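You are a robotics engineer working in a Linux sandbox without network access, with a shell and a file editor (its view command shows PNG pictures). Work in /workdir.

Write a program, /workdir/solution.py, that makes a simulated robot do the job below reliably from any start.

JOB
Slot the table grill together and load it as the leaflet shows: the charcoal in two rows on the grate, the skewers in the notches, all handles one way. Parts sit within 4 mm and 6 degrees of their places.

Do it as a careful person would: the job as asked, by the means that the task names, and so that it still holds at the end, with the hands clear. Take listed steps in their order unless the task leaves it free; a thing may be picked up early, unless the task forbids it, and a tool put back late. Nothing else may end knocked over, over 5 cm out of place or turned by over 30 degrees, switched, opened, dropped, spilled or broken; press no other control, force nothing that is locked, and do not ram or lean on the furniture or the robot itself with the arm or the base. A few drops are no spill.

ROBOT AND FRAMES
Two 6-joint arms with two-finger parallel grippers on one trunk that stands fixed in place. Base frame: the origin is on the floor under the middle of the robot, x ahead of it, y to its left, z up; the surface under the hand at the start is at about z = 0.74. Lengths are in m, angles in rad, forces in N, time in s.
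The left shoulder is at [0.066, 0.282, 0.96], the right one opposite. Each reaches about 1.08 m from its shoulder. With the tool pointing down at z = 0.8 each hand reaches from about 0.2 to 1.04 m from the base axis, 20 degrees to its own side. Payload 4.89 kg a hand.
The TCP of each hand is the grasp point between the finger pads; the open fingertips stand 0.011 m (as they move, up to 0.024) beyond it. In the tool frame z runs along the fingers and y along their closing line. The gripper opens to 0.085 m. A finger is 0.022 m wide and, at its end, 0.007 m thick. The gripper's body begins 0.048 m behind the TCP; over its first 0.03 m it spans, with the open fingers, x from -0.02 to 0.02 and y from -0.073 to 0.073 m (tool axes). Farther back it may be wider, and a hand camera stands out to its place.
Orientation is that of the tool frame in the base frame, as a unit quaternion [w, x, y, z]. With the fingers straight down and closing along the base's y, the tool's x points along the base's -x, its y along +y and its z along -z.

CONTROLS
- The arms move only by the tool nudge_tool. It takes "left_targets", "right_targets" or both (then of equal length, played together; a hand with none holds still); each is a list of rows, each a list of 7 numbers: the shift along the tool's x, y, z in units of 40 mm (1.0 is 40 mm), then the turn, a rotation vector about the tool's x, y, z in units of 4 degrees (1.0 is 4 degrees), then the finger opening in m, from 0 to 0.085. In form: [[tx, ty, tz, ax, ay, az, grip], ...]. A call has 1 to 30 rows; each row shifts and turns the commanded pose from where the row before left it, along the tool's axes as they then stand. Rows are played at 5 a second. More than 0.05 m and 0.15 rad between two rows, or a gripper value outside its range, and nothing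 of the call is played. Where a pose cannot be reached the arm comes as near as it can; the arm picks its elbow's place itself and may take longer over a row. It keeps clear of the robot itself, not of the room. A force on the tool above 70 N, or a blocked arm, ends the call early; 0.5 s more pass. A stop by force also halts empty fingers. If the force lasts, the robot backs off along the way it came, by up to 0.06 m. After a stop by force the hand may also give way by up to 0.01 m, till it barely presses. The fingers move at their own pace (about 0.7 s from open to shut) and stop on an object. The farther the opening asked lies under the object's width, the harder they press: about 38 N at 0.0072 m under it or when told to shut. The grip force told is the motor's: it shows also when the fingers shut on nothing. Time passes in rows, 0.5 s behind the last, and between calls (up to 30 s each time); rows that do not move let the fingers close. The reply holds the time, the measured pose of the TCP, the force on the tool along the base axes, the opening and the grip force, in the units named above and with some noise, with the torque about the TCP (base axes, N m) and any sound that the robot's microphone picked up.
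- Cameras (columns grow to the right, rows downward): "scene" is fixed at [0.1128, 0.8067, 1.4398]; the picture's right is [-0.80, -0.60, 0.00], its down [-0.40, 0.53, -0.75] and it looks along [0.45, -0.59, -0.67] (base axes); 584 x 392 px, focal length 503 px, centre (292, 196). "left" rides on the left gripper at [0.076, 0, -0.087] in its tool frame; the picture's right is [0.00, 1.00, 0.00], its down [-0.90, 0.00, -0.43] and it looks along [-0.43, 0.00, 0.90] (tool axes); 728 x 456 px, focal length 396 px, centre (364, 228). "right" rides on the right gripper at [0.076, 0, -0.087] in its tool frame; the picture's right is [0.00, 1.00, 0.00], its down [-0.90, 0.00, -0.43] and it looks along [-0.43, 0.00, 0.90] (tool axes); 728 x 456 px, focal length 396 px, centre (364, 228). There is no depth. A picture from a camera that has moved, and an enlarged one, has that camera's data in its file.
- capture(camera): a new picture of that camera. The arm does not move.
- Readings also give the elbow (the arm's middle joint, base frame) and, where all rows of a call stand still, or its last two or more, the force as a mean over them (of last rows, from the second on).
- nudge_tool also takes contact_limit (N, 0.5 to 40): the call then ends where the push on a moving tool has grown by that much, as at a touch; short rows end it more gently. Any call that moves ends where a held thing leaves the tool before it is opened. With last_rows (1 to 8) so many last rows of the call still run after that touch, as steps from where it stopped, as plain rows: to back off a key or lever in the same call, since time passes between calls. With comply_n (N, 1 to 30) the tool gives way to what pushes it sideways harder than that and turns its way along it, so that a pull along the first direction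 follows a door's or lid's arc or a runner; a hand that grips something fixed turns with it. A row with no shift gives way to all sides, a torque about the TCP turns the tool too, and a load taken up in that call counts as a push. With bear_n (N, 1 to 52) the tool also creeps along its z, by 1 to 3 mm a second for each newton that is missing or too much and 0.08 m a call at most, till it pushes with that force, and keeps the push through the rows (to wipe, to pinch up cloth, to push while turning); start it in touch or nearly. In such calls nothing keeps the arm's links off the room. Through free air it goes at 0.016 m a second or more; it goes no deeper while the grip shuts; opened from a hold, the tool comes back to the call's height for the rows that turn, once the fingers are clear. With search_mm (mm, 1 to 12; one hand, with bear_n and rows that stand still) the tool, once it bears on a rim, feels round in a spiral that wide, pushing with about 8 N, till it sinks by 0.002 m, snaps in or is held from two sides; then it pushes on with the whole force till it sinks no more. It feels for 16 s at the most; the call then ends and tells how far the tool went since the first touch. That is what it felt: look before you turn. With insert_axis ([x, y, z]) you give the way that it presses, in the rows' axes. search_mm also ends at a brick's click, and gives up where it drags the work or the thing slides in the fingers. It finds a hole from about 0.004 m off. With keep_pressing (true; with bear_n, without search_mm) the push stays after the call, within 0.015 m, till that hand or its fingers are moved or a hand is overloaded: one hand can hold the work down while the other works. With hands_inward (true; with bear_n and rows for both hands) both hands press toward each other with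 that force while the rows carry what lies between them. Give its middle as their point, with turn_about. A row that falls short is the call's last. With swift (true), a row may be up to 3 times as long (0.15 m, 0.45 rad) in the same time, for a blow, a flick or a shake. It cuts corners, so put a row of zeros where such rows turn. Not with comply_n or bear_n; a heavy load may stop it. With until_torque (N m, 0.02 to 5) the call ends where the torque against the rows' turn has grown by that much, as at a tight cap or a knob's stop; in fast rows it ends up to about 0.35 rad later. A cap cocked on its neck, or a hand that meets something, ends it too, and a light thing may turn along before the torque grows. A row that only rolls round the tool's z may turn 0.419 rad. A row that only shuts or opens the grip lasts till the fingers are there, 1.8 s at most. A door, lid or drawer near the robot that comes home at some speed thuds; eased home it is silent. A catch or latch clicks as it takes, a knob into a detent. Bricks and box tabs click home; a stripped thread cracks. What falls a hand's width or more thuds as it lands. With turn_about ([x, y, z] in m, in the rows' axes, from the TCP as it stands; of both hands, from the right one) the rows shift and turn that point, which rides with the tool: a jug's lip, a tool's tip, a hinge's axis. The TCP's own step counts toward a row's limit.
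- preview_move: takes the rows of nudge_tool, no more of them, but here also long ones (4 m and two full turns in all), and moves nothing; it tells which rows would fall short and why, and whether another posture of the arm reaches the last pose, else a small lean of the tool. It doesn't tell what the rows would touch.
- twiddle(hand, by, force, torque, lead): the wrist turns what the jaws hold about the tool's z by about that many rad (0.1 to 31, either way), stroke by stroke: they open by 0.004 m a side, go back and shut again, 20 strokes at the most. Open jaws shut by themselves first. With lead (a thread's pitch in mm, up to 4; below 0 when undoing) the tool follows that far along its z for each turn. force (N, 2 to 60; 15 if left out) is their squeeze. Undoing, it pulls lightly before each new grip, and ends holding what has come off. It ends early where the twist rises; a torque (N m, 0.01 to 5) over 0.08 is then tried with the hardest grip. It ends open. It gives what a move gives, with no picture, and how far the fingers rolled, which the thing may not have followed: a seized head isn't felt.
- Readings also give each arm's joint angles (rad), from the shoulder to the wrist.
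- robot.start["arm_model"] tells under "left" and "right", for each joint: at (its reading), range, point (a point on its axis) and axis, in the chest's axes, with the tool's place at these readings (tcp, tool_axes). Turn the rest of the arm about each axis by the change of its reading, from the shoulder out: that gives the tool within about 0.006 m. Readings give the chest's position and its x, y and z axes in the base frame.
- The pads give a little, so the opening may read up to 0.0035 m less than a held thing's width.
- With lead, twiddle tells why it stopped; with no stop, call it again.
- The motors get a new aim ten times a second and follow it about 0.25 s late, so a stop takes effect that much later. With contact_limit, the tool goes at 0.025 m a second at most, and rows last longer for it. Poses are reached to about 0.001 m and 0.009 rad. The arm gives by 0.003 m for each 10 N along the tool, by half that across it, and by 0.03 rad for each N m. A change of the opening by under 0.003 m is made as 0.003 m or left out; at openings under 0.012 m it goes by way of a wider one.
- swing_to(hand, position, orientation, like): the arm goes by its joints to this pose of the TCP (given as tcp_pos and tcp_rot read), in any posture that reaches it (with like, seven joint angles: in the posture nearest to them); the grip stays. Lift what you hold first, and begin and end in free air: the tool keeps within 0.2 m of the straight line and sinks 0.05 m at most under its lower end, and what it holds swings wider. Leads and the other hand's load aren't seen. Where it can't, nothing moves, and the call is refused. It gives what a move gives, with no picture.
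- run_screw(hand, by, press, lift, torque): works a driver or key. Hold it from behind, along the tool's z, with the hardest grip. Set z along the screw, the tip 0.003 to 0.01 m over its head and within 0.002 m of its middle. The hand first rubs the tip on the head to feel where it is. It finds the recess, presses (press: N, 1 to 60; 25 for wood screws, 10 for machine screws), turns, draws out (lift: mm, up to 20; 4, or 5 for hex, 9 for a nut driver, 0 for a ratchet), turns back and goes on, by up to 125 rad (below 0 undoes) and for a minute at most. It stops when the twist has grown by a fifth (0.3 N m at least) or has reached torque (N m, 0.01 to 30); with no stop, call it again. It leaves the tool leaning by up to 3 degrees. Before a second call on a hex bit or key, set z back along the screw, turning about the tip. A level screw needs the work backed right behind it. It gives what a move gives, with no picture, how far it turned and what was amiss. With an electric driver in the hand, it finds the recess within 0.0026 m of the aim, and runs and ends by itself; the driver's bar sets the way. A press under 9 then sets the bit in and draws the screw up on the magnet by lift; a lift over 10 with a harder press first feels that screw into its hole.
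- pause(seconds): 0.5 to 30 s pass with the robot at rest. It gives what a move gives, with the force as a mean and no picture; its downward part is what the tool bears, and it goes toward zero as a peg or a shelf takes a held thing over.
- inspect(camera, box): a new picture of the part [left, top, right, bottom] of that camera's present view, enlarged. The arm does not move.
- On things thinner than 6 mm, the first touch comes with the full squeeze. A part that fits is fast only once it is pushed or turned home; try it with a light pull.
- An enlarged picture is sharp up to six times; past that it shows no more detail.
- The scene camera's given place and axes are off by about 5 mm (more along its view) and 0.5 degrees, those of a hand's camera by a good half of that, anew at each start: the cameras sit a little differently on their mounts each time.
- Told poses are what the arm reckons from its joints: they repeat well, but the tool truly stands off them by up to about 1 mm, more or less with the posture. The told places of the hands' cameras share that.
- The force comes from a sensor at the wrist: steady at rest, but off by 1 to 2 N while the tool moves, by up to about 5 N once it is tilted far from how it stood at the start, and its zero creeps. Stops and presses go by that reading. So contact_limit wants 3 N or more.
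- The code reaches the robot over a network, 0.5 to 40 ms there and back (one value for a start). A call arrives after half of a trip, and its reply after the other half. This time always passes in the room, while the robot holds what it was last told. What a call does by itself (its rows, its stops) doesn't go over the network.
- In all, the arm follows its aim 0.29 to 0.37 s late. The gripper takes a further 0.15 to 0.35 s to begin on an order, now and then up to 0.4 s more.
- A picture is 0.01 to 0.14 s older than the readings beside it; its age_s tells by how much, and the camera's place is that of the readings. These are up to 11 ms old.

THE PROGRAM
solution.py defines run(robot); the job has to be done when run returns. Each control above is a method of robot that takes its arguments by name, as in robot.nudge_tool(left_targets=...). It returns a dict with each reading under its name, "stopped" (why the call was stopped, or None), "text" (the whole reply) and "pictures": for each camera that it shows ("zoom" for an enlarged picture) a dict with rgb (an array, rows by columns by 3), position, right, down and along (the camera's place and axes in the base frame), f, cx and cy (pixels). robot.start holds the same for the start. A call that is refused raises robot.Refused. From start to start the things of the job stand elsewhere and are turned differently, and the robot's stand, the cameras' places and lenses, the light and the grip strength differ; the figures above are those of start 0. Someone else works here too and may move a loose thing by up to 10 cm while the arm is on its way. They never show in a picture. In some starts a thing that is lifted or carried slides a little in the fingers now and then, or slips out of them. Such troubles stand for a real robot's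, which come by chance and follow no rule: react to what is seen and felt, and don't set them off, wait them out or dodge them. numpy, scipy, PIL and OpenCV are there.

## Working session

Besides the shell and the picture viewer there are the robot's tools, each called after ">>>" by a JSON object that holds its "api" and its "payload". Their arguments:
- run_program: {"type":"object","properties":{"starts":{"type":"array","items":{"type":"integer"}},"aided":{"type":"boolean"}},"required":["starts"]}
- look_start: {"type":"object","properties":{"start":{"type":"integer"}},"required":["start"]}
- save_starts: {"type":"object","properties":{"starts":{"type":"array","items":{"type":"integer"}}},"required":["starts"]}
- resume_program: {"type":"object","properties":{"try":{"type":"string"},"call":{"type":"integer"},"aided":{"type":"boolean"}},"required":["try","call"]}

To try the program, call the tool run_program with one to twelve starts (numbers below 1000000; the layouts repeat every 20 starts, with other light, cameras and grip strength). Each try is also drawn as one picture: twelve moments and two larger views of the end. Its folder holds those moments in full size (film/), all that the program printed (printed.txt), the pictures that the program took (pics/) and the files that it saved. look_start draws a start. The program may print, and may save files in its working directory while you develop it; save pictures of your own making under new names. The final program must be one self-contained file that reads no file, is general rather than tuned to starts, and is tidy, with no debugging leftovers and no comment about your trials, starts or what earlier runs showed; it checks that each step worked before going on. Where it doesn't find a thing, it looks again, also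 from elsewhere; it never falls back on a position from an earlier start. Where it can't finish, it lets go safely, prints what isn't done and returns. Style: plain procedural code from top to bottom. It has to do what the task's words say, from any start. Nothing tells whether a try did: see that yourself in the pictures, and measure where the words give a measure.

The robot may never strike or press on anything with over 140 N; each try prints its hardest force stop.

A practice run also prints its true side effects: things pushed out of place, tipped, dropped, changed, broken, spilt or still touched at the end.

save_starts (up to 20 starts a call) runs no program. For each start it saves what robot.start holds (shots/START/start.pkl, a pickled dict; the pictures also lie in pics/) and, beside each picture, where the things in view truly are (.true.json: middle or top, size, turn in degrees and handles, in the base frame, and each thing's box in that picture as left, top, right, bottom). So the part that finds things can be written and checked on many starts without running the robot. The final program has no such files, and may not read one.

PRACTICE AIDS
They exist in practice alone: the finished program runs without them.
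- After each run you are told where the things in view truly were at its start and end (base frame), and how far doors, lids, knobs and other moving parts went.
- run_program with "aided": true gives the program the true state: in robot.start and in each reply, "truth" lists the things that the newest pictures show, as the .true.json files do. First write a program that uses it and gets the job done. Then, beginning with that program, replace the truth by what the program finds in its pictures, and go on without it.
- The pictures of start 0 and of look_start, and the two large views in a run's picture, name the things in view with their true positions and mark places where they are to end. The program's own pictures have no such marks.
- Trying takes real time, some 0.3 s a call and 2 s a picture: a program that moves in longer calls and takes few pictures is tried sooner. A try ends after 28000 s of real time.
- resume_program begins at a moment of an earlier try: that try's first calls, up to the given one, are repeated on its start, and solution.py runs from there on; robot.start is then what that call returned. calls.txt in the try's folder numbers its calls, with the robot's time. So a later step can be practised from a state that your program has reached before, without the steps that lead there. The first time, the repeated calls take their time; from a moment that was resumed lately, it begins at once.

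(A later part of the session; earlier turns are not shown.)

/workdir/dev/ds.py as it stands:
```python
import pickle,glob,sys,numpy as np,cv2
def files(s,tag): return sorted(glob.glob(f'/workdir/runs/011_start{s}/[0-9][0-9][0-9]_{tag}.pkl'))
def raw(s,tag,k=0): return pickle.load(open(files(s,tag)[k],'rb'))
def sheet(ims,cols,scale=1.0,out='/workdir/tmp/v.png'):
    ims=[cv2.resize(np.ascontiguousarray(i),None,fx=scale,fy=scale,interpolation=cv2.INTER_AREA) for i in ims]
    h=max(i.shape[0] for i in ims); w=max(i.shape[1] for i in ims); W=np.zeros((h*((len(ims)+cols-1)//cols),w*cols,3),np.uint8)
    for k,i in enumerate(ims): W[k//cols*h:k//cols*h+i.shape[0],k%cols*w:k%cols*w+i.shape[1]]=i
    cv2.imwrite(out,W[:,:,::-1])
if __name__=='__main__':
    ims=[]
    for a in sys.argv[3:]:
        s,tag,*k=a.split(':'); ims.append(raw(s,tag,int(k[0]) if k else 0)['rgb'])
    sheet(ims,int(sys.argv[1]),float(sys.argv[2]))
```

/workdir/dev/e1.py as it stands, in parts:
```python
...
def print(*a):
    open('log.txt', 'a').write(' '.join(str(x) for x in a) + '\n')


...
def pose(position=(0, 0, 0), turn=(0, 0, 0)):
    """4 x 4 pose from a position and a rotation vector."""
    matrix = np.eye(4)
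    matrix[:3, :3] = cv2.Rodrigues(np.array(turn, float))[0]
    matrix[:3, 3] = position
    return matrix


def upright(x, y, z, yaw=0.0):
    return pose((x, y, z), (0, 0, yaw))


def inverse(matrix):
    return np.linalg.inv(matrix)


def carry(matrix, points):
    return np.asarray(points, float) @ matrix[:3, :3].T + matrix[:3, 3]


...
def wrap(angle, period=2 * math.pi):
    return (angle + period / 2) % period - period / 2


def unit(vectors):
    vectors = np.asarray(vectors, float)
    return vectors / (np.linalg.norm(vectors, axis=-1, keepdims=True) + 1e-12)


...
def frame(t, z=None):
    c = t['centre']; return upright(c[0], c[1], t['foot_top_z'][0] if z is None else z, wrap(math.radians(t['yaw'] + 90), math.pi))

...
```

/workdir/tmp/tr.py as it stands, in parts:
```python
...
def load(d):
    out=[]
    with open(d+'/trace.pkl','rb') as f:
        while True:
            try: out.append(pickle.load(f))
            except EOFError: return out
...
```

View /workdir/tmp/v.png

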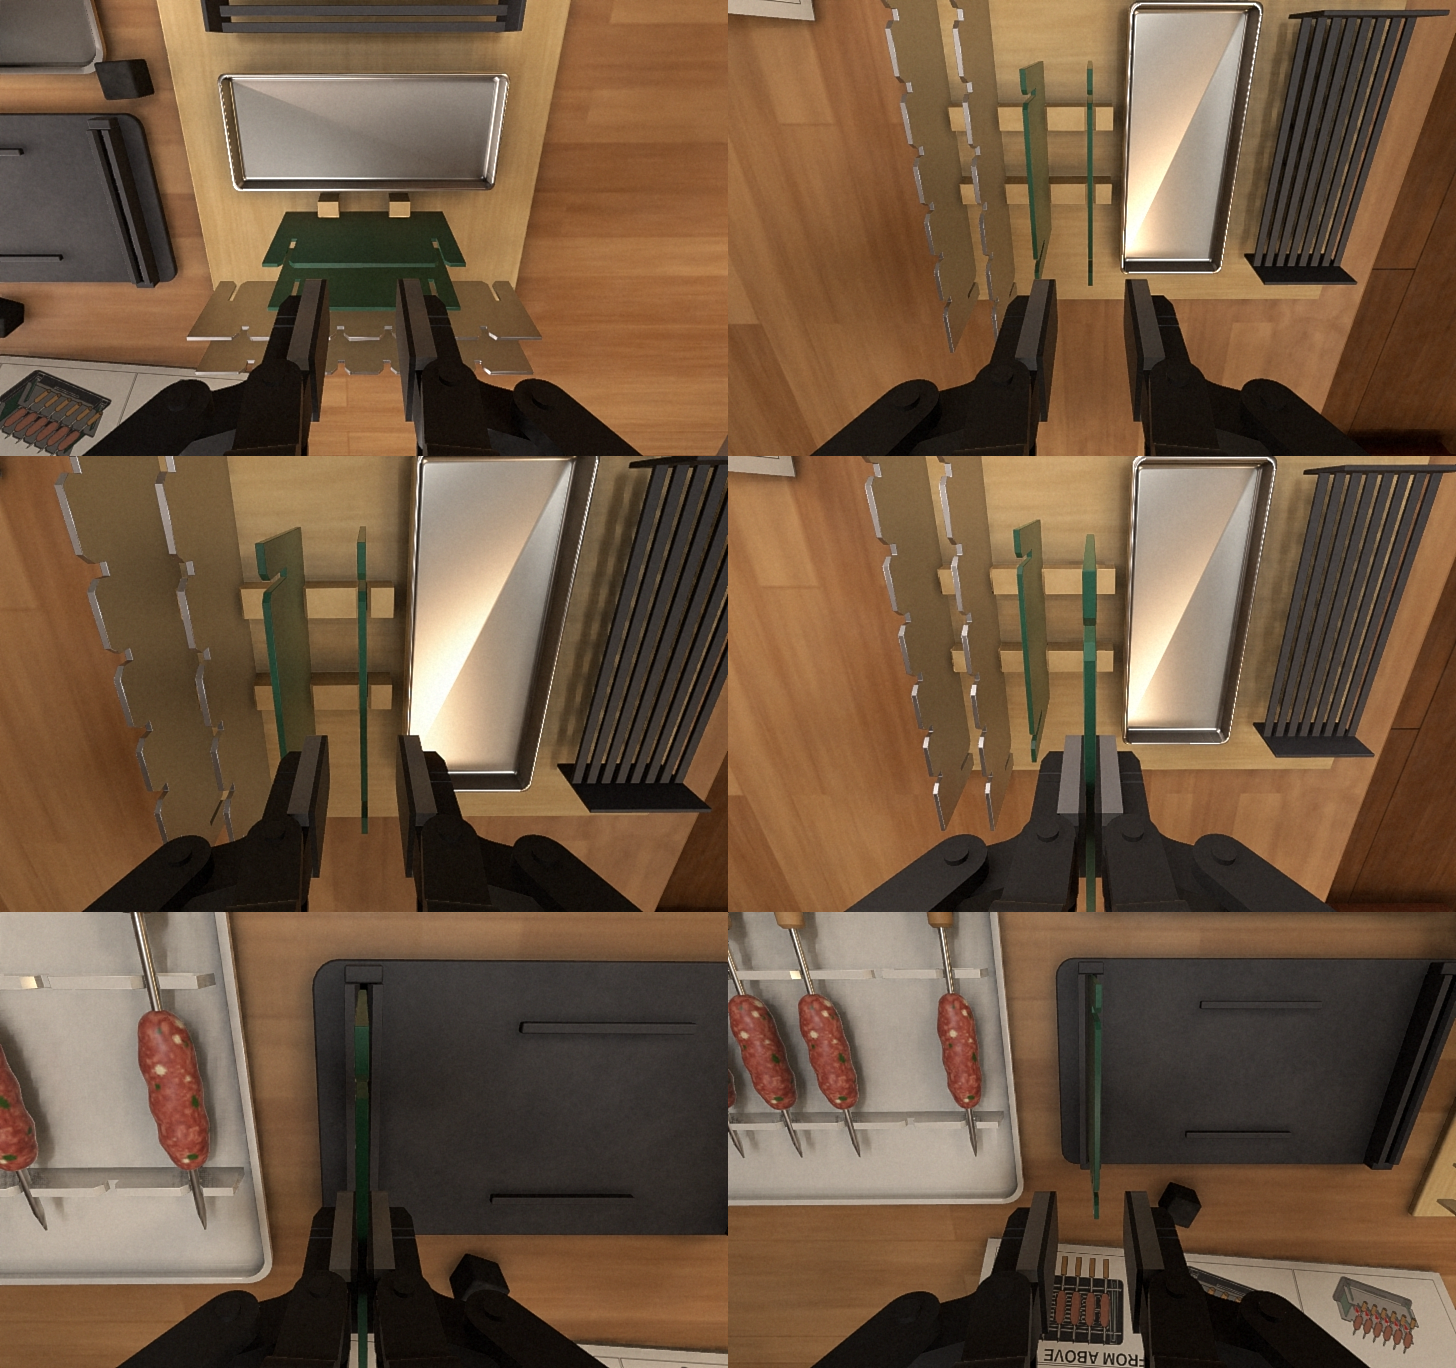

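```bash
cd /workdir
cat > src/00_head.py <<'E'
"""Slot the table grill together and load it with charcoal and skewers."""

import itertools
import math

import cv2
import numpy as np
from scipy.spatial.transform import Rotation

MM = 0.001
DEG = math.pi / 180
E
cat > src/20_shapes.py <<'E'


# ---------------------------------------------------------------- shapes
# A shape is a set of edges (for matching with pictures) and of boxes (for hiding and
# touching), written in mm. An edge is: start, end, the normals of its two faces and the
# radius it is rounded with. The flank of a round bar has no faces and a signed radius.

UP, NONE = np.array([0.0, 0.0, 1.0]), np.zeros(3)


def prism_edges(outline, low, high, radius=0.0, corners=True):
    """Edges of an upright prism over an anticlockwise outline."""
    points = np.array([(x, y, 0.0) for x, y in outline])
    walls = unit(np.cross(np.roll(points, -1, 0) - points, UP))
    edges = []
    for start, end, wall, before in zip(points, np.roll(points, -1, 0), walls, np.roll(walls, 1, 0)):
        for height, face in ((low + radius, -UP), (high - radius, UP)):
            inset = height * UP - radius * wall
            edges.append((start + inset, end + inset, wall, face, radius))
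        if corners:
            edges.append((start + low * UP, start + high * UP, wall, before, 0.0))
    return edges


def block_edges(box):
    x0, x1, y0, y1, z0, z1 = box
    return prism_edges([(x0, y0), (x1, y0), (x1, y1), (x0, y1)], z0, z1)


def rounded_outline(half_x, half_y, radius, steps=3):
    outline = []
    for quarter, (sx, sy) in enumerate(((1, 1), (-1, 1), (-1, -1), (1, -1))):
        for angle in (quarter + np.linspace(0, 1, steps + 1)) * math.pi / 2:
            outline.append((sx * (half_x - radius) + radius * math.cos(angle),
                            sy * (half_y - radius) + radius * math.sin(angle)))
    return outline


def swap_axes(edges, order):
    return [tuple(np.asarray(item)[order] for item in edge[:4]) + edge[4:] for edge in edges]


def make_shape(edges, boxes, dark=False):
    columns = [np.array(column, float) for column in zip(*edges)]
    return dict(start=columns[0] * MM, end=columns[1] * MM, face_a=columns[2], face_b=columns[3],
                radius=columns[4] * MM, boxes=np.array(boxes, float).reshape(-1, 3, 2) * MM, dark=dark)


def base_shape():
    edges = prism_edges(rounded_outline(75, 135, 14), 3, 10, radius=2, corners=False)
    boxes = [(-75, 75, -135, 135, 3, 10)]
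    for side in (-1, 1):
        boxes.append((side * 46.25 - 2.25, side * 46.25 + 2.25, -40.5, 40.5, 10, 15))
        boxes += [(-65.7, 65.7, side * 112 + y, side * 112 + y + 4, 10, 26) for y in (-7.7, 3.7)]
        boxes += [(x, x + 7.3, side * 112 - 7.7, side * 112 + 7.7, 10, 22) for x in (-73, 65.7)]
    for box in boxes[1:]:
        edges += [edge for edge in block_edges(box) if edge[3][2] > 0]
    return make_shape(edges, boxes, dark=True)


def plate_shape(half, height, top_cuts, foot_cuts):
    """A standing 3 mm plate. A cut is: place, width, depth, width and depth of its chamfer."""
    def border(cuts, sense):
        line = []
        for place, width, depth, flare, drop in sorted(cuts, reverse=sense < 0):
            flank = [(width / 2 + flare, 0), (width / 2, drop), (width / 2, depth)]
            line += [(place - sense * off, down) for off, down in flank]
            line += [(place + sense * off, down) for off, down in flank[::-1]]
        return [(-sense * half, 0)] + line + [(sense * half, 0)]

    outline = border(foot_cuts, 1) + [(y, height - down) for y, down in border(top_cuts, -1)]
    stops = sorted({-half, half} | {cut[0] + side * cut[1] / 2 for cut in top_cuts + foot_cuts for side in (-1, 1)})
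    boxes = []
    for y0, y1 in zip(stops, stops[1:]):
        low, high = (sum(cut[2] for cut in cuts if y0 < cut[0] < y1) for cuts in (foot_cuts, top_cuts))
        boxes.append((-1.5, 1.5, y0, y1, low, height - (high or 4)))
    return make_shape(swap_axes(prism_edges(outline, -1.5, 1.5), [2, 0, 1]), boxes)


def pan_shape():
    edges = prism_edges(rounded_outline(42.5, 100, 7, 2), 0, 20, radius=1, corners=False)
    boxes = [(-42.5, 42.5, -100, 100, 0, 2)]
    boxes += [(x, x + 2, -100, 100, 0, 19) for x in (-42.5, 40.5)]
    boxes += [(-42.5, 42.5, y, y + 2, 0, 19) for y in (-100, 98)]
    rim = prism_edges(rounded_outline(40.5, 98, 5, 2)[::-1], 0, 20, corners=False)
    return make_shape(edges + [edge for edge in rim if edge[3][2] > 0], boxes)


def grate_shape():
    bars = [(x - 3, x + 3, -90.5, 90.5, 19, 22) for x in np.linspace(-33, 33, 8)]
    ends = [(-36, 36, y, y + 3, 0, 46) for y in (-93.5, 90.5)]
    edges = [edge for bar in bars for edge in block_edges(bar) if edge[0][1] != edge[1][1]]
    return make_shape(edges + [edge for end in ends for edge in block_edges(end)], bars + ends, dark=True)


def cube_shape():
    box = (-12.5, 12.5, -12.5, 12.5, 0, 25)
    return make_shape(block_edges(box), [box], dark=True)


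def skewer_shape():
    """Along x, from the handle to the point, with the middle of the meat at the origin."""
    bars = [(-124, -79, 7), (-75, -41, 2), (-27, 27, 11.5), (41, 66, 2)]
    edges = [((x0, 0, 0), (x1, 0, 0), NONE, NONE, side * radius) for x0, x1, radius in bars for side in (-1, 1)]
    ring = [(7 * math.cos(angle), 7 * math.sin(angle)) for angle in np.arange(8) * math.pi / 4]
    edges += swap_axes(prism_edges(ring, -126.5, -76.5, radius=1, corners=False), [2, 0, 1])
    boxes = [(-126, -77, -5, 5, -5, 5), (-77, 78, -1.4, 1.4, -1.4, 1.4), (-34, 34, -8, 8, -8, 8)]
    return make_shape(edges, boxes)


def fingertip(opening):
    """How far the fingertips stand beyond the TCP."""
    return min(24.0, math.sqrt(57.06 ** 2 - (opening / MM / 2 - 5) ** 2) - 32.4) * MM


def gripper_shape(opening):
    """The gripper in the tool frame; its edges are those of the two pads."""
    half, tip = opening / MM / 2, fingertip(opening) / MM
    edges, boxes = [], [(-38, 38, -45, 45, -140, -55)]
    for side in (-1, 1):
        pad = (-11, 11, *sorted((side * half, side * (half + 7))), tip - 36, tip)
        edges += block_edges(pad)
        boxes.append(pad)
        for width, inner, outer, high, low in ((11, half + 1, half + 13, 42, 6), (15, half + 1, half + 20, 46, 30),
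                                               (20, 12, half + 26, 66, 42), (20, 12, max(half + 32, 62), 100, 56)):
            boxes.append((-width, width, *sorted((side * inner, side * outer)), tip - high, tip - low))
    return make_shape(edges, boxes, dark=True)


SHAPES = {
    "base": base_shape(),
    "end plate": plate_shape(65, 85, [(y, 4, 35, 3, 3.5) for y in (-50, 50)], []),
    "ash pan": pan_shape(),
    "grate": grate_shape(),
    "cube": cube_shape(),
    "side plate": plate_shape(130, 75, [(y, 5.6, 12, 4, 5) for y in range(-90, 91, 36)],
                              [(y, 4, 30, 4, 5) for y in (-112, 112)]),
    "skewer": skewer_shape(),
}
E
cat > src/30_fitting.py <<'E'


# ---------------------------------------------------------------- matching shapes with pictures

EDGE_CONTRAST = 0.035
HEADINGS = 8


def project(picture, points, camera=None):
    """Pixel places of points given in the base frame."""
    seen = carry(inverse(picture["camera"] if camera is None else camera), points)
    return seen[..., :2] / np.maximum(seen[..., 2:], 0.01) * picture["f"] + picture["centre"]


def back_project(picture, pixels, height):
    """The points at this height that the pixels look at."""
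    flat = (np.asarray(pixels, float) - picture["centre"]) / picture["f"]
    rays = np.concatenate([flat, np.ones_like(flat[..., :1])], -1) @ picture["camera"][:3, :3].T
    eye = picture["camera"][:3, 3]
    return eye + rays * (height - eye[2]) / np.minimum(rays[..., 2:], -0.05)


def hidden(points, eye, bodies):
    """Which points one of the bodies (pairs of shape and pose) hides from the eye."""
    covered = np.zeros(len(points), bool)
    for shape, place in bodies:
        local = carry(inverse(place), points)
        ray = carry(inverse(place), eye) - local + 1e-9
        limits = shape["boxes"] + np.array([0.3, -0.3]) * MM
        hits = np.sort((limits[None] - local[:, None, :, None]) / ray[:, None, :, None], -1)
        covered |= (np.maximum(hits[..., 0].max(-1), 0) < np.minimum(hits[..., 1].min(-1), 1)).any(1)
    return covered


def visible_edges(picture, shape, place, bodies=(), camera=None):
    """Samples of the edges in view: points in the part's frame, outward normals in the picture, weights."""
    camera = picture["camera"] if camera is None else camera
    start, end = shape["start"], shape["end"]
    ends = project(picture, carry(place, np.stack([start, end])), camera)
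    pixels = np.linalg.norm(ends[1] - ends[0], axis=1)
    counts = np.where(pixels > 3, np.ceil(np.sqrt(np.minimum(pixels, 900)) * np.minimum(1, pixels / 10)), 0).astype(int)
    edge = np.repeat(np.arange(len(counts)), counts)
    share = (np.arange(len(edge)) - (np.cumsum(counts) - counts)[edge] + 1) / (counts[edge] + 1)
    tangent = unit(end - start)[edge]
    points = start[edge] + (end - start)[edge] * share[:, None]
    face_a, face_b, radius = shape["face_a"][edge], shape["face_b"][edge], shape["radius"][edge]

    view = unit(carry(inverse(place), camera[:3, 3]) - points)
    outward = unit(np.cross(tangent, view))
    flank = ~face_a.any(1)
    outward *= np.where(flank, np.sign(radius), np.sign(((face_a + face_b) * outward).sum(1)))[:, None]
    points = points + outward * abs(radius)[:, None]
    facing_a, facing_b = (face_a * view).sum(1) > 0, (face_b * view).sum(1) > 0
    contour = flank | (facing_a != facing_b)
    keep = contour | (facing_a & facing_b & (radius == 0))

    spots = project(picture, carry(place, points), camera)
    along = unit(project(picture, carry(place, points + tangent * 1e-4), camera) - spots)
    normals = along[:, ::-1] * (-1, 1)
    normals *= np.sign(((project(picture, carry(place, points + outward * 1e-4), camera) - spots) * normals).sum(1))[:, None]
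    keep &= ((spots > 4) & (spots < np.array(picture["rgb"].shape[1::-1]) - 5)).all(1)
    keep[keep] = ~hidden(carry(place, points[keep]), camera[:3, 3], [(shape, place), *bodies])
    return dict(points=points[keep], normals=normals[keep], contour=contour[keep],
                weights=np.where(contour, 1.0, 0.5)[keep])


def tones(picture):
    """The picture on a logarithmic scale, so that contrast does not hang on the light."""
    if "tones" not in picture:
        picture["tones"] = np.log(picture["rgb"].astype(np.float32) + 25)
    return picture["tones"]


def edge_maps(picture, reach):
    """For each heading of an edge, how well each pixel has such an edge within reach."""
    maps = picture.setdefault("maps", {})
    if 0 not in maps:
        smooth = cv2.GaussianBlur(tones(picture), (0, 0), 0.9)
        gx, gy = cv2.Sobel(smooth, -1, 1, 0, scale=0.125), cv2.Sobel(smooth, -1, 0, 1, scale=0.125)
        mean = np.full((1, 3), 1 / 3, np.float32)
        xx, yy, xy = (cv2.transform(product, mean) for product in (gx * gx, gy * gy, gx * gy))
        power = xx + yy + 1e-9
        strength = power / (power + EDGE_CONTRAST ** 2)
        maps[0] = [np.uint8(255 * strength * np.maximum(((xx - yy) * math.cos(angle) + 2 * xy * math.sin(angle))
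                                                        / power, 0) ** 2)
                   for angle in np.arange(HEADINGS) * 2 * math.pi / HEADINGS]
    if reach not in maps:
        disc = cv2.getStructuringElement(cv2.MORPH_ELLIPSE, (reach + 1 | 1,) * 2)
        maps[reach] = np.stack([cv2.blur(cv2.dilate(layer, disc), (reach + 1 | 1,) * 2) for layer in maps[0]])
    return maps[reach]


def moved_poses(frame, steps):
    """The poses that steps (shift and rotation vector, in the frame's axes) lead to from a frame."""
    moves = np.tile(np.eye(4), (len(steps), 1, 1))
    moves[:, :3, :3] = Rotation.from_rotvec(steps[:, 3:]).as_matrix()
    moves[:, :3, 3] = steps[:, :3]
    return frame @ moves


def rough_poses(picture, shape, guess, spread, pivot, bodies, count):
    """The steps from the guess, within the spread, at which the shape's edges meet the picture's best."""
    samples = visible_edges(picture, shape, guess, bodies)
    if len(samples["points"]) < 6:
        return []
    chosen = np.random.default_rng(0).permutation(len(samples["points"]))[:200]
    points = np.c_[carry(inverse(pivot), carry(guess, samples["points"][chosen])), np.ones(len(chosen))]
    weights = (samples["weights"][chosen] / samples["weights"][chosen].sum() / 255).astype(np.float32)
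    heading = np.arctan2(samples["normals"][chosen, 1], samples["normals"][chosen, 0])
    layer = np.round(heading / math.pi * HEADINGS).astype(int) % HEADINGS
    lens = np.array([[picture["f"], 0, picture["centre"][0] + 0.5, 0], [0, picture["f"], picture["centre"][1] + 0.5, 0],
                     [0, 0, 1, 0]]) @ inverse(picture["camera"])
    rows, columns = picture["rgb"].shape[:2]

    def spots(steps):
        seen = (lens @ moved_poses(pivot, steps)).astype(np.float32) @ points.T.astype(np.float32)
        return seen[:, :2] / np.maximum(seen[:, 2:], 0.01)

    def score(steps, reach):
        at = spots(steps)
        column, row = at[:, 0].clip(0, columns - 1).astype(int), at[:, 1].clip(0, rows - 1).astype(int)
        return edge_maps(picture, reach)[layer, row, column] @ weights

    probe = spots(np.vstack([np.zeros(6), np.eye(6) * 1e-3]))
    pixel = 1e-3 / np.maximum(np.linalg.norm(probe[1:] - probe[0], axis=1).mean(1), 1e-3)
    random = np.random.default_rng(1)
    reach = next((r for r in (2, 4, 8) if np.maximum(spread / pixel / r * 2, 1).prod() < 8000), 16)
    amount = int(np.clip(2 * np.maximum(spread / pixel / reach * 2, 1).prod(), 500, 20000))
    steps = np.vstack([np.zeros(6), random.uniform(-1, 1, (amount, 6)) * spread])
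    while True:
        order = steps[np.argsort(-score(steps, reach))[:300]]
        leaders = []
        while len(order) and len(leaders) < 4 * count + 8:
            leaders.append(order[0])
            order = order[(abs(order - order[0]) / pixel).max(1) > max(reach, 2)]
        if reach == 1:
            return leaders[:count]
        steps = np.repeat(leaders, 100, 0)
        jitter = random.normal(size=steps.shape) * np.minimum(pixel * reach * 0.6, spread / 2)
        steps = np.vstack([leaders, (steps + jitter).clip(-spread, spread)])
        reach //= 2


def nearest_edges(picture, spots, normals, reach, dark):
    """Offsets along the normals to the picture's edges, and their strengths. Dark marks dark-inside edges."""
    offsets = np.arange(-reach - 3, reach + 3.1, 0.5)
    along = normals[:, ::-1] * (-1, 1)
    profile = 0
    for shift in (-1.5, 0, 1.5):
        at = (spots[:, None] + offsets[:, None] * normals[:, None] + shift * along[:, None]).astype(np.float32)
        profile = profile + cv2.remap(picture["rgb"], at, None, cv2.INTER_CUBIC,
                                      borderMode=cv2.BORDER_REPLICATE).astype(np.float32) / 3
    profile = cv2.GaussianBlur(profile, (7, 1), 1.2)
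    slope = np.gradient(profile, 0.5, axis=1)
    steep = np.sqrt((slope ** 2).mean(2))
    contrast = np.sqrt(((slope / (profile + 25)) ** 2).mean(2))
    strength = contrast ** 2 / (contrast ** 2 + EDGE_CONTRAST ** 2)
    strength[dark[:, None] & (slope.sum(2) < 0)] *= 0.5
    peak = (steep >= np.roll(steep, 1, 1)) & (steep > np.roll(steep, -1, 1)) & (abs(offsets) <= reach)
    merit = peak * strength * np.exp(-(offsets / reach) ** 2)
    best, row = merit.argmax(1).clip(1, len(offsets) - 2), np.arange(len(spots))
    before, top, after = (steep[row, best + k] for k in (-1, 0, 1))
    offset = offsets[best] + (0.25 * (before - after) / np.minimum(before - 2 * top + after, -1e-6)).clip(-0.25, 0.25)
    return offset, strength[row, best] * (merit[row, best] > 0)


def fit_edges(scenes_of, values, prior, reaches=(3, 2, 2)):
    """Adjust values until the shapes lie on the pictures' edges; gives the values and the share that matches.

    scenes_of(values) lists picture, camera pose, shape, pose and hiding bodies; prior is the values' spread.
    """
    values, free, share = np.array(values, float), np.flatnonzero(prior), 0.0
    for reach in reaches:
        marks, weights, total = [], [], []
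        for picture, camera, shape, place, bodies in scenes_of(values):
            samples = visible_edges(picture, shape, place, bodies, camera)
            spots, normals = project(picture, carry(place, samples["points"]), camera), samples["normals"]
            offset, strength = (nearest_edges(picture, spots, normals, reach, samples["contour"] & shape["dark"])
                                if len(spots) else (np.zeros(0), np.zeros(0)))
            marks.append((samples["points"], spots + offset[:, None] * normals, normals))
            weights.append(samples["weights"] * strength)
            total.append(samples["weights"])
        weights, total = np.concatenate(weights), np.concatenate(total)
        if len(total) < 6:
            return values, 0.0

        def misses(trial):
            return np.concatenate([((project(picture, carry(place, points), camera) - goal) * normals).sum(1)
                                   for (picture, camera, _, place, _), (points, goal, normals)
                                   in zip(scenes_of(trial), marks)])

        miss = misses(values)
        slopes = np.stack([(misses(values + 1e-5 * np.eye(len(values))[k]) - miss) / 1e-5 for k in free], 1)
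        for _ in range(4):
            trust = weights / (1 + (miss / (0.4 * reach)) ** 2) ** 2
            step = -np.linalg.solve(slopes.T @ (slopes * trust[:, None]) + np.diag(prior[free] ** -2),
                                    slopes.T @ (trust * miss) + values[free] / prior[free] ** 2)
            values[free] += step
            miss = miss + slopes @ step
        share = (weights * np.exp(-miss ** 2 / 2)).sum() / total.sum()
    return values, share


def match(picture, shape, guess, spread, bodies=(), pivot=None, count=3):
    """The best pose of a shape near a guess, and the share of its edges that the picture bears out.

    The spread (mm and degrees) bounds the shifts along and the turns about the axes of the pivot frame.
    """
    pivot = guess if pivot is None else pivot
    spread = np.array(spread) * ([MM] * 3 + [DEG] * 3)
    bodies = [*bodies, picture["gripper"]]
    offset = inverse(pivot) @ guess

    def place_of(step):
        return pivot @ pose(step[:3], step[3:]) @ offset

    best = guess, 0.0
    for step in rough_poses(picture, shape, guess, spread, pivot, bodies, count):
        step, share = fit_edges(lambda s: [(picture, picture["camera"], shape, place_of(s), bodies)], step, spread / 2)
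        if share > best[1]:
            best = place_of(step), share
    return best
E
cat > dev/lab.py <<'E'
import glob,pickle,sys,os,time
sys.path.insert(0,'/workdir/dev')
from ds import *
for _f in sorted(glob.glob('/workdir/src/[0-4]*.py')): exec(compile(open(_f).read(),_f,'exec'))
np.set_printoptions(precision=2,suppress=True,linewidth=200)
GOOD=[100,102,103,107,108,109,110,113,115,116]
NAMES={'base':'grill base','end plate':'green end plate','ash pan':'ash pan','grate':'fire grate','cube':'charcoal cube','side plate':'notched side plate','skewer':'beef skewer'}
HALF={'base':13,'end plate':42.5,'ash pan':10,'grate':23,'cube':12.5,'side plate':37.5}
_M=pose((0.076,0,-0.087),(0,-0.4447,0))@pose(turn=(0,0,math.pi/2))
def told_mount(hand):
    M=_M.copy(); M[:3,3]=np.array({'left':(75.3,-0.6,-87.4),'right':(76.5,-0.3,-85.3)}[hand])*MM; return M
try: CAL=pickle.load(open('/workdir/tmp/cal.pkl','rb'))
except Exception: CAL={}
def pic(s,tag,k=0,cal=True):
    p=raw(s,tag,k); hand=p['hand']
    C=np.eye(4); C[:3,:3]=Rotation.from_matrix(np.stack([p['right'],p['down'],p['along']],1)).as_matrix(); C[:3,3]=p['position']
    T=C@inverse(told_mount(hand)); w=p['reading'][hand+'_width']
    return dict(rgb=p['rgb'],f=p['f'],centre=np.array([p['cx'],p['cy']])-0.5,tool=T,camera=C@CAL[s,hand] if cal and (s,hand) in CAL else C,told=C,hand=hand,opening=w,gripper=(gripper_shape(w),T),truth=p['truth'],tag=tag,reading=p['reading'])
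def true_poses(p,kind):
    out=[]
    for t in p['truth']:
        if t['name']!=NAMES[kind]: continue
        c=t['centre']; yaw=math.radians(t['yaw']+90)
        if kind=='skewer': out.append((upright(*c,yaw if t['tilt']<90 else yaw+math.pi)@pose((0.024,0,0)),t))
        else: out.append((upright(c[0],c[1],c[2]-HALF[kind]*MM,wrap(yaw,math.pi/2 if kind=='cube' else math.pi)),t))
    return out
def draw(p,items,im=None,bodies=(),gamma=0.75):
    im=(255*(p['rgb']/255.)**gamma).astype(np.uint8) if im is None else im
    for shape,place in items:
        s=visible_edges(p,shape,place,list(bodies)+([p['gripper']] if shape is not p['gripper'][0] else []))
        if not len(s['points']): continue
        uv=project(p,carry(place,s['points'])); off,st=nearest_edges(p,uv,s['normals'],2,s['contour']&shape['dark'])
        for q,o,w in zip(uv,off,st): cv2.circle(im,tuple(np.round(q*16).astype(int)),18,(0,255,0) if w*math.exp(-o*o/2)>0.4 else (255,0,0),-1,cv2.LINE_AA,4)
    return im
def boxes(p,shape,place,im):
    for b in shape['boxes']:
        P=np.array(list(itertools.product(*b))); uv=project(p,carry(place,P))
        if (carry(inverse(p['camera'])@place,P)[:,2]<0.01).any(): continue
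        cv2.polylines(im,[cv2.convexHull(uv.astype(np.int32))],True,(0,200,255),1)
    return im
E
cat > tmp/t1.py <<'E'
exec(open('/workdir/dev/lab.py').read())
ims=[]
for s,tag,k in((102,'calib',7),(102,'end0_far',0),(102,'end0_over',0),(109,'cube0_over',0)):
    p=pic(s,tag,k); im=draw(p,[p['gripper']]); boxes(p,*p['gripper'],im)
    t=time.time()
    B=true_poses(p,'base')
    if B:
        X,q=match(p,SHAPES['base'],B[0][0],(10,10,0,0,0,3)); print(q,(X-B[0][0])[:3,3]/MM,time.time()-t); draw(p,[(SHAPES['base'],X)],im)
    ims.append(im)
sheet(ims,2)
E
python tmp/t1.py
```

```text
0.46388943751550854 [ 4.13 -0.14  0.  ] 0.14269256591796875
0.0 [0. 0. 0.] 0.0011105537414550781
0.6186343939126316 [ 3.84 -1.45  0.  ] 0.1862471103668213
0.4906181718788435 [2.86 4.48 0.  ] 0.16852259635925293
```

View /workdir/tmp/v.png

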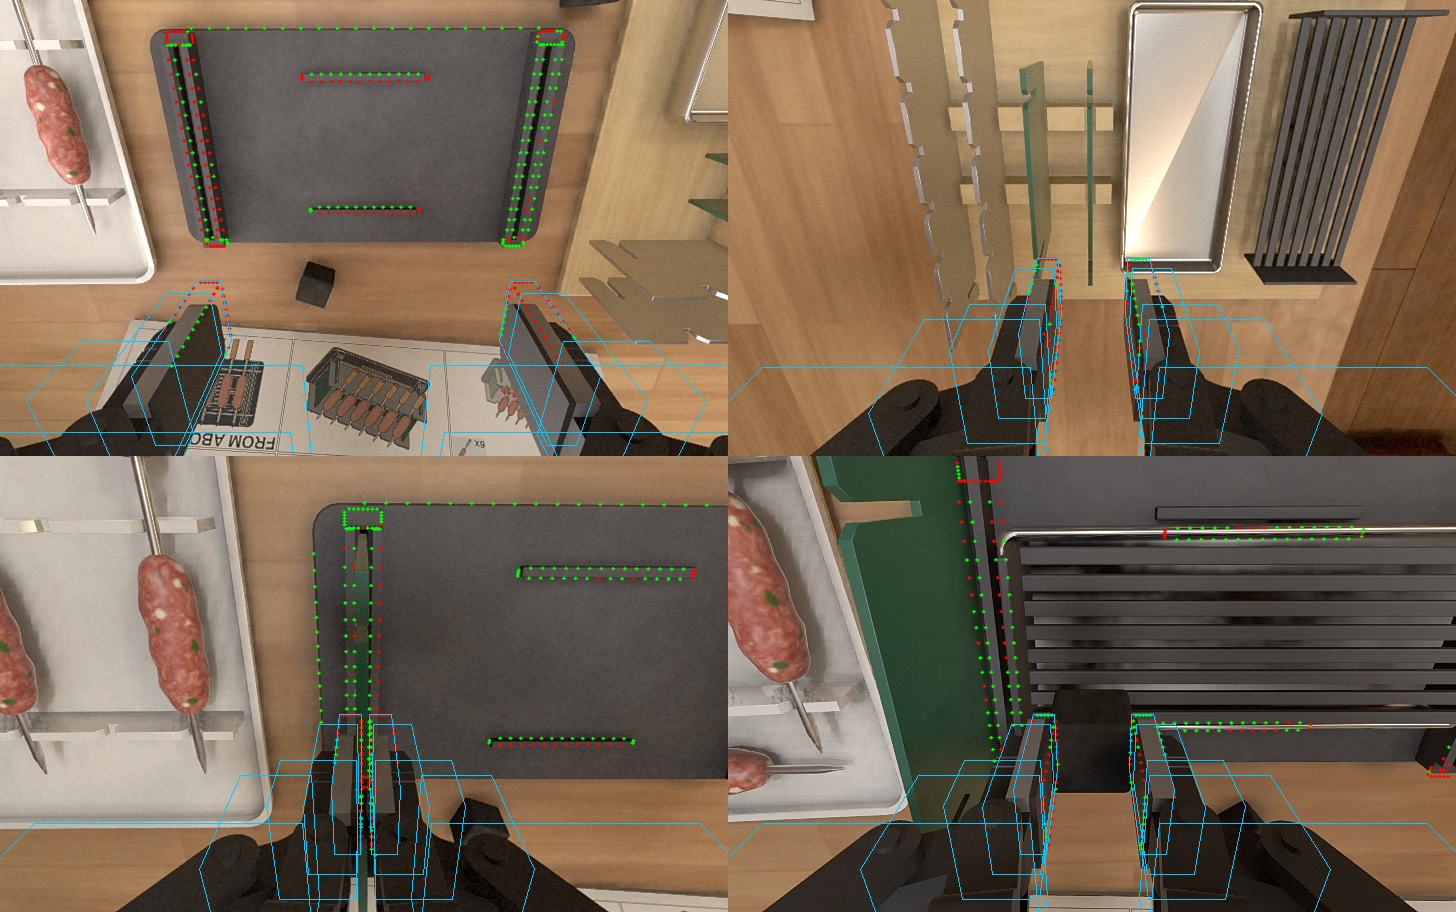

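```bash
cd /workdir; ls; ls src dev tmp | head -100; wc -l src/*.py
```

```text
dev
pics
runs
shots
solution.py
src
start0
tmp
dev:
c1body.py
core.py
ds.py
e1.py
e2.py
e2body.py
e3.py
e4.py
lab.py
meas.py
mont.py
p1.py
p1lib.py
p2.py
p2lib.py
vis0.py

src:
00_head.py
10_geometry.py
20_shapes.py
30_fitting.py

tmp:
a.png
above.npy
b.png
mock.py
s0.png
scenes0.png
scenes1.png
t.py
t1.py
tr.py
v.png
   11 src/00_head.py
   56 src/10_geometry.py
  139 src/20_shapes.py
  222 src/30_fitting.py
  428 total
```

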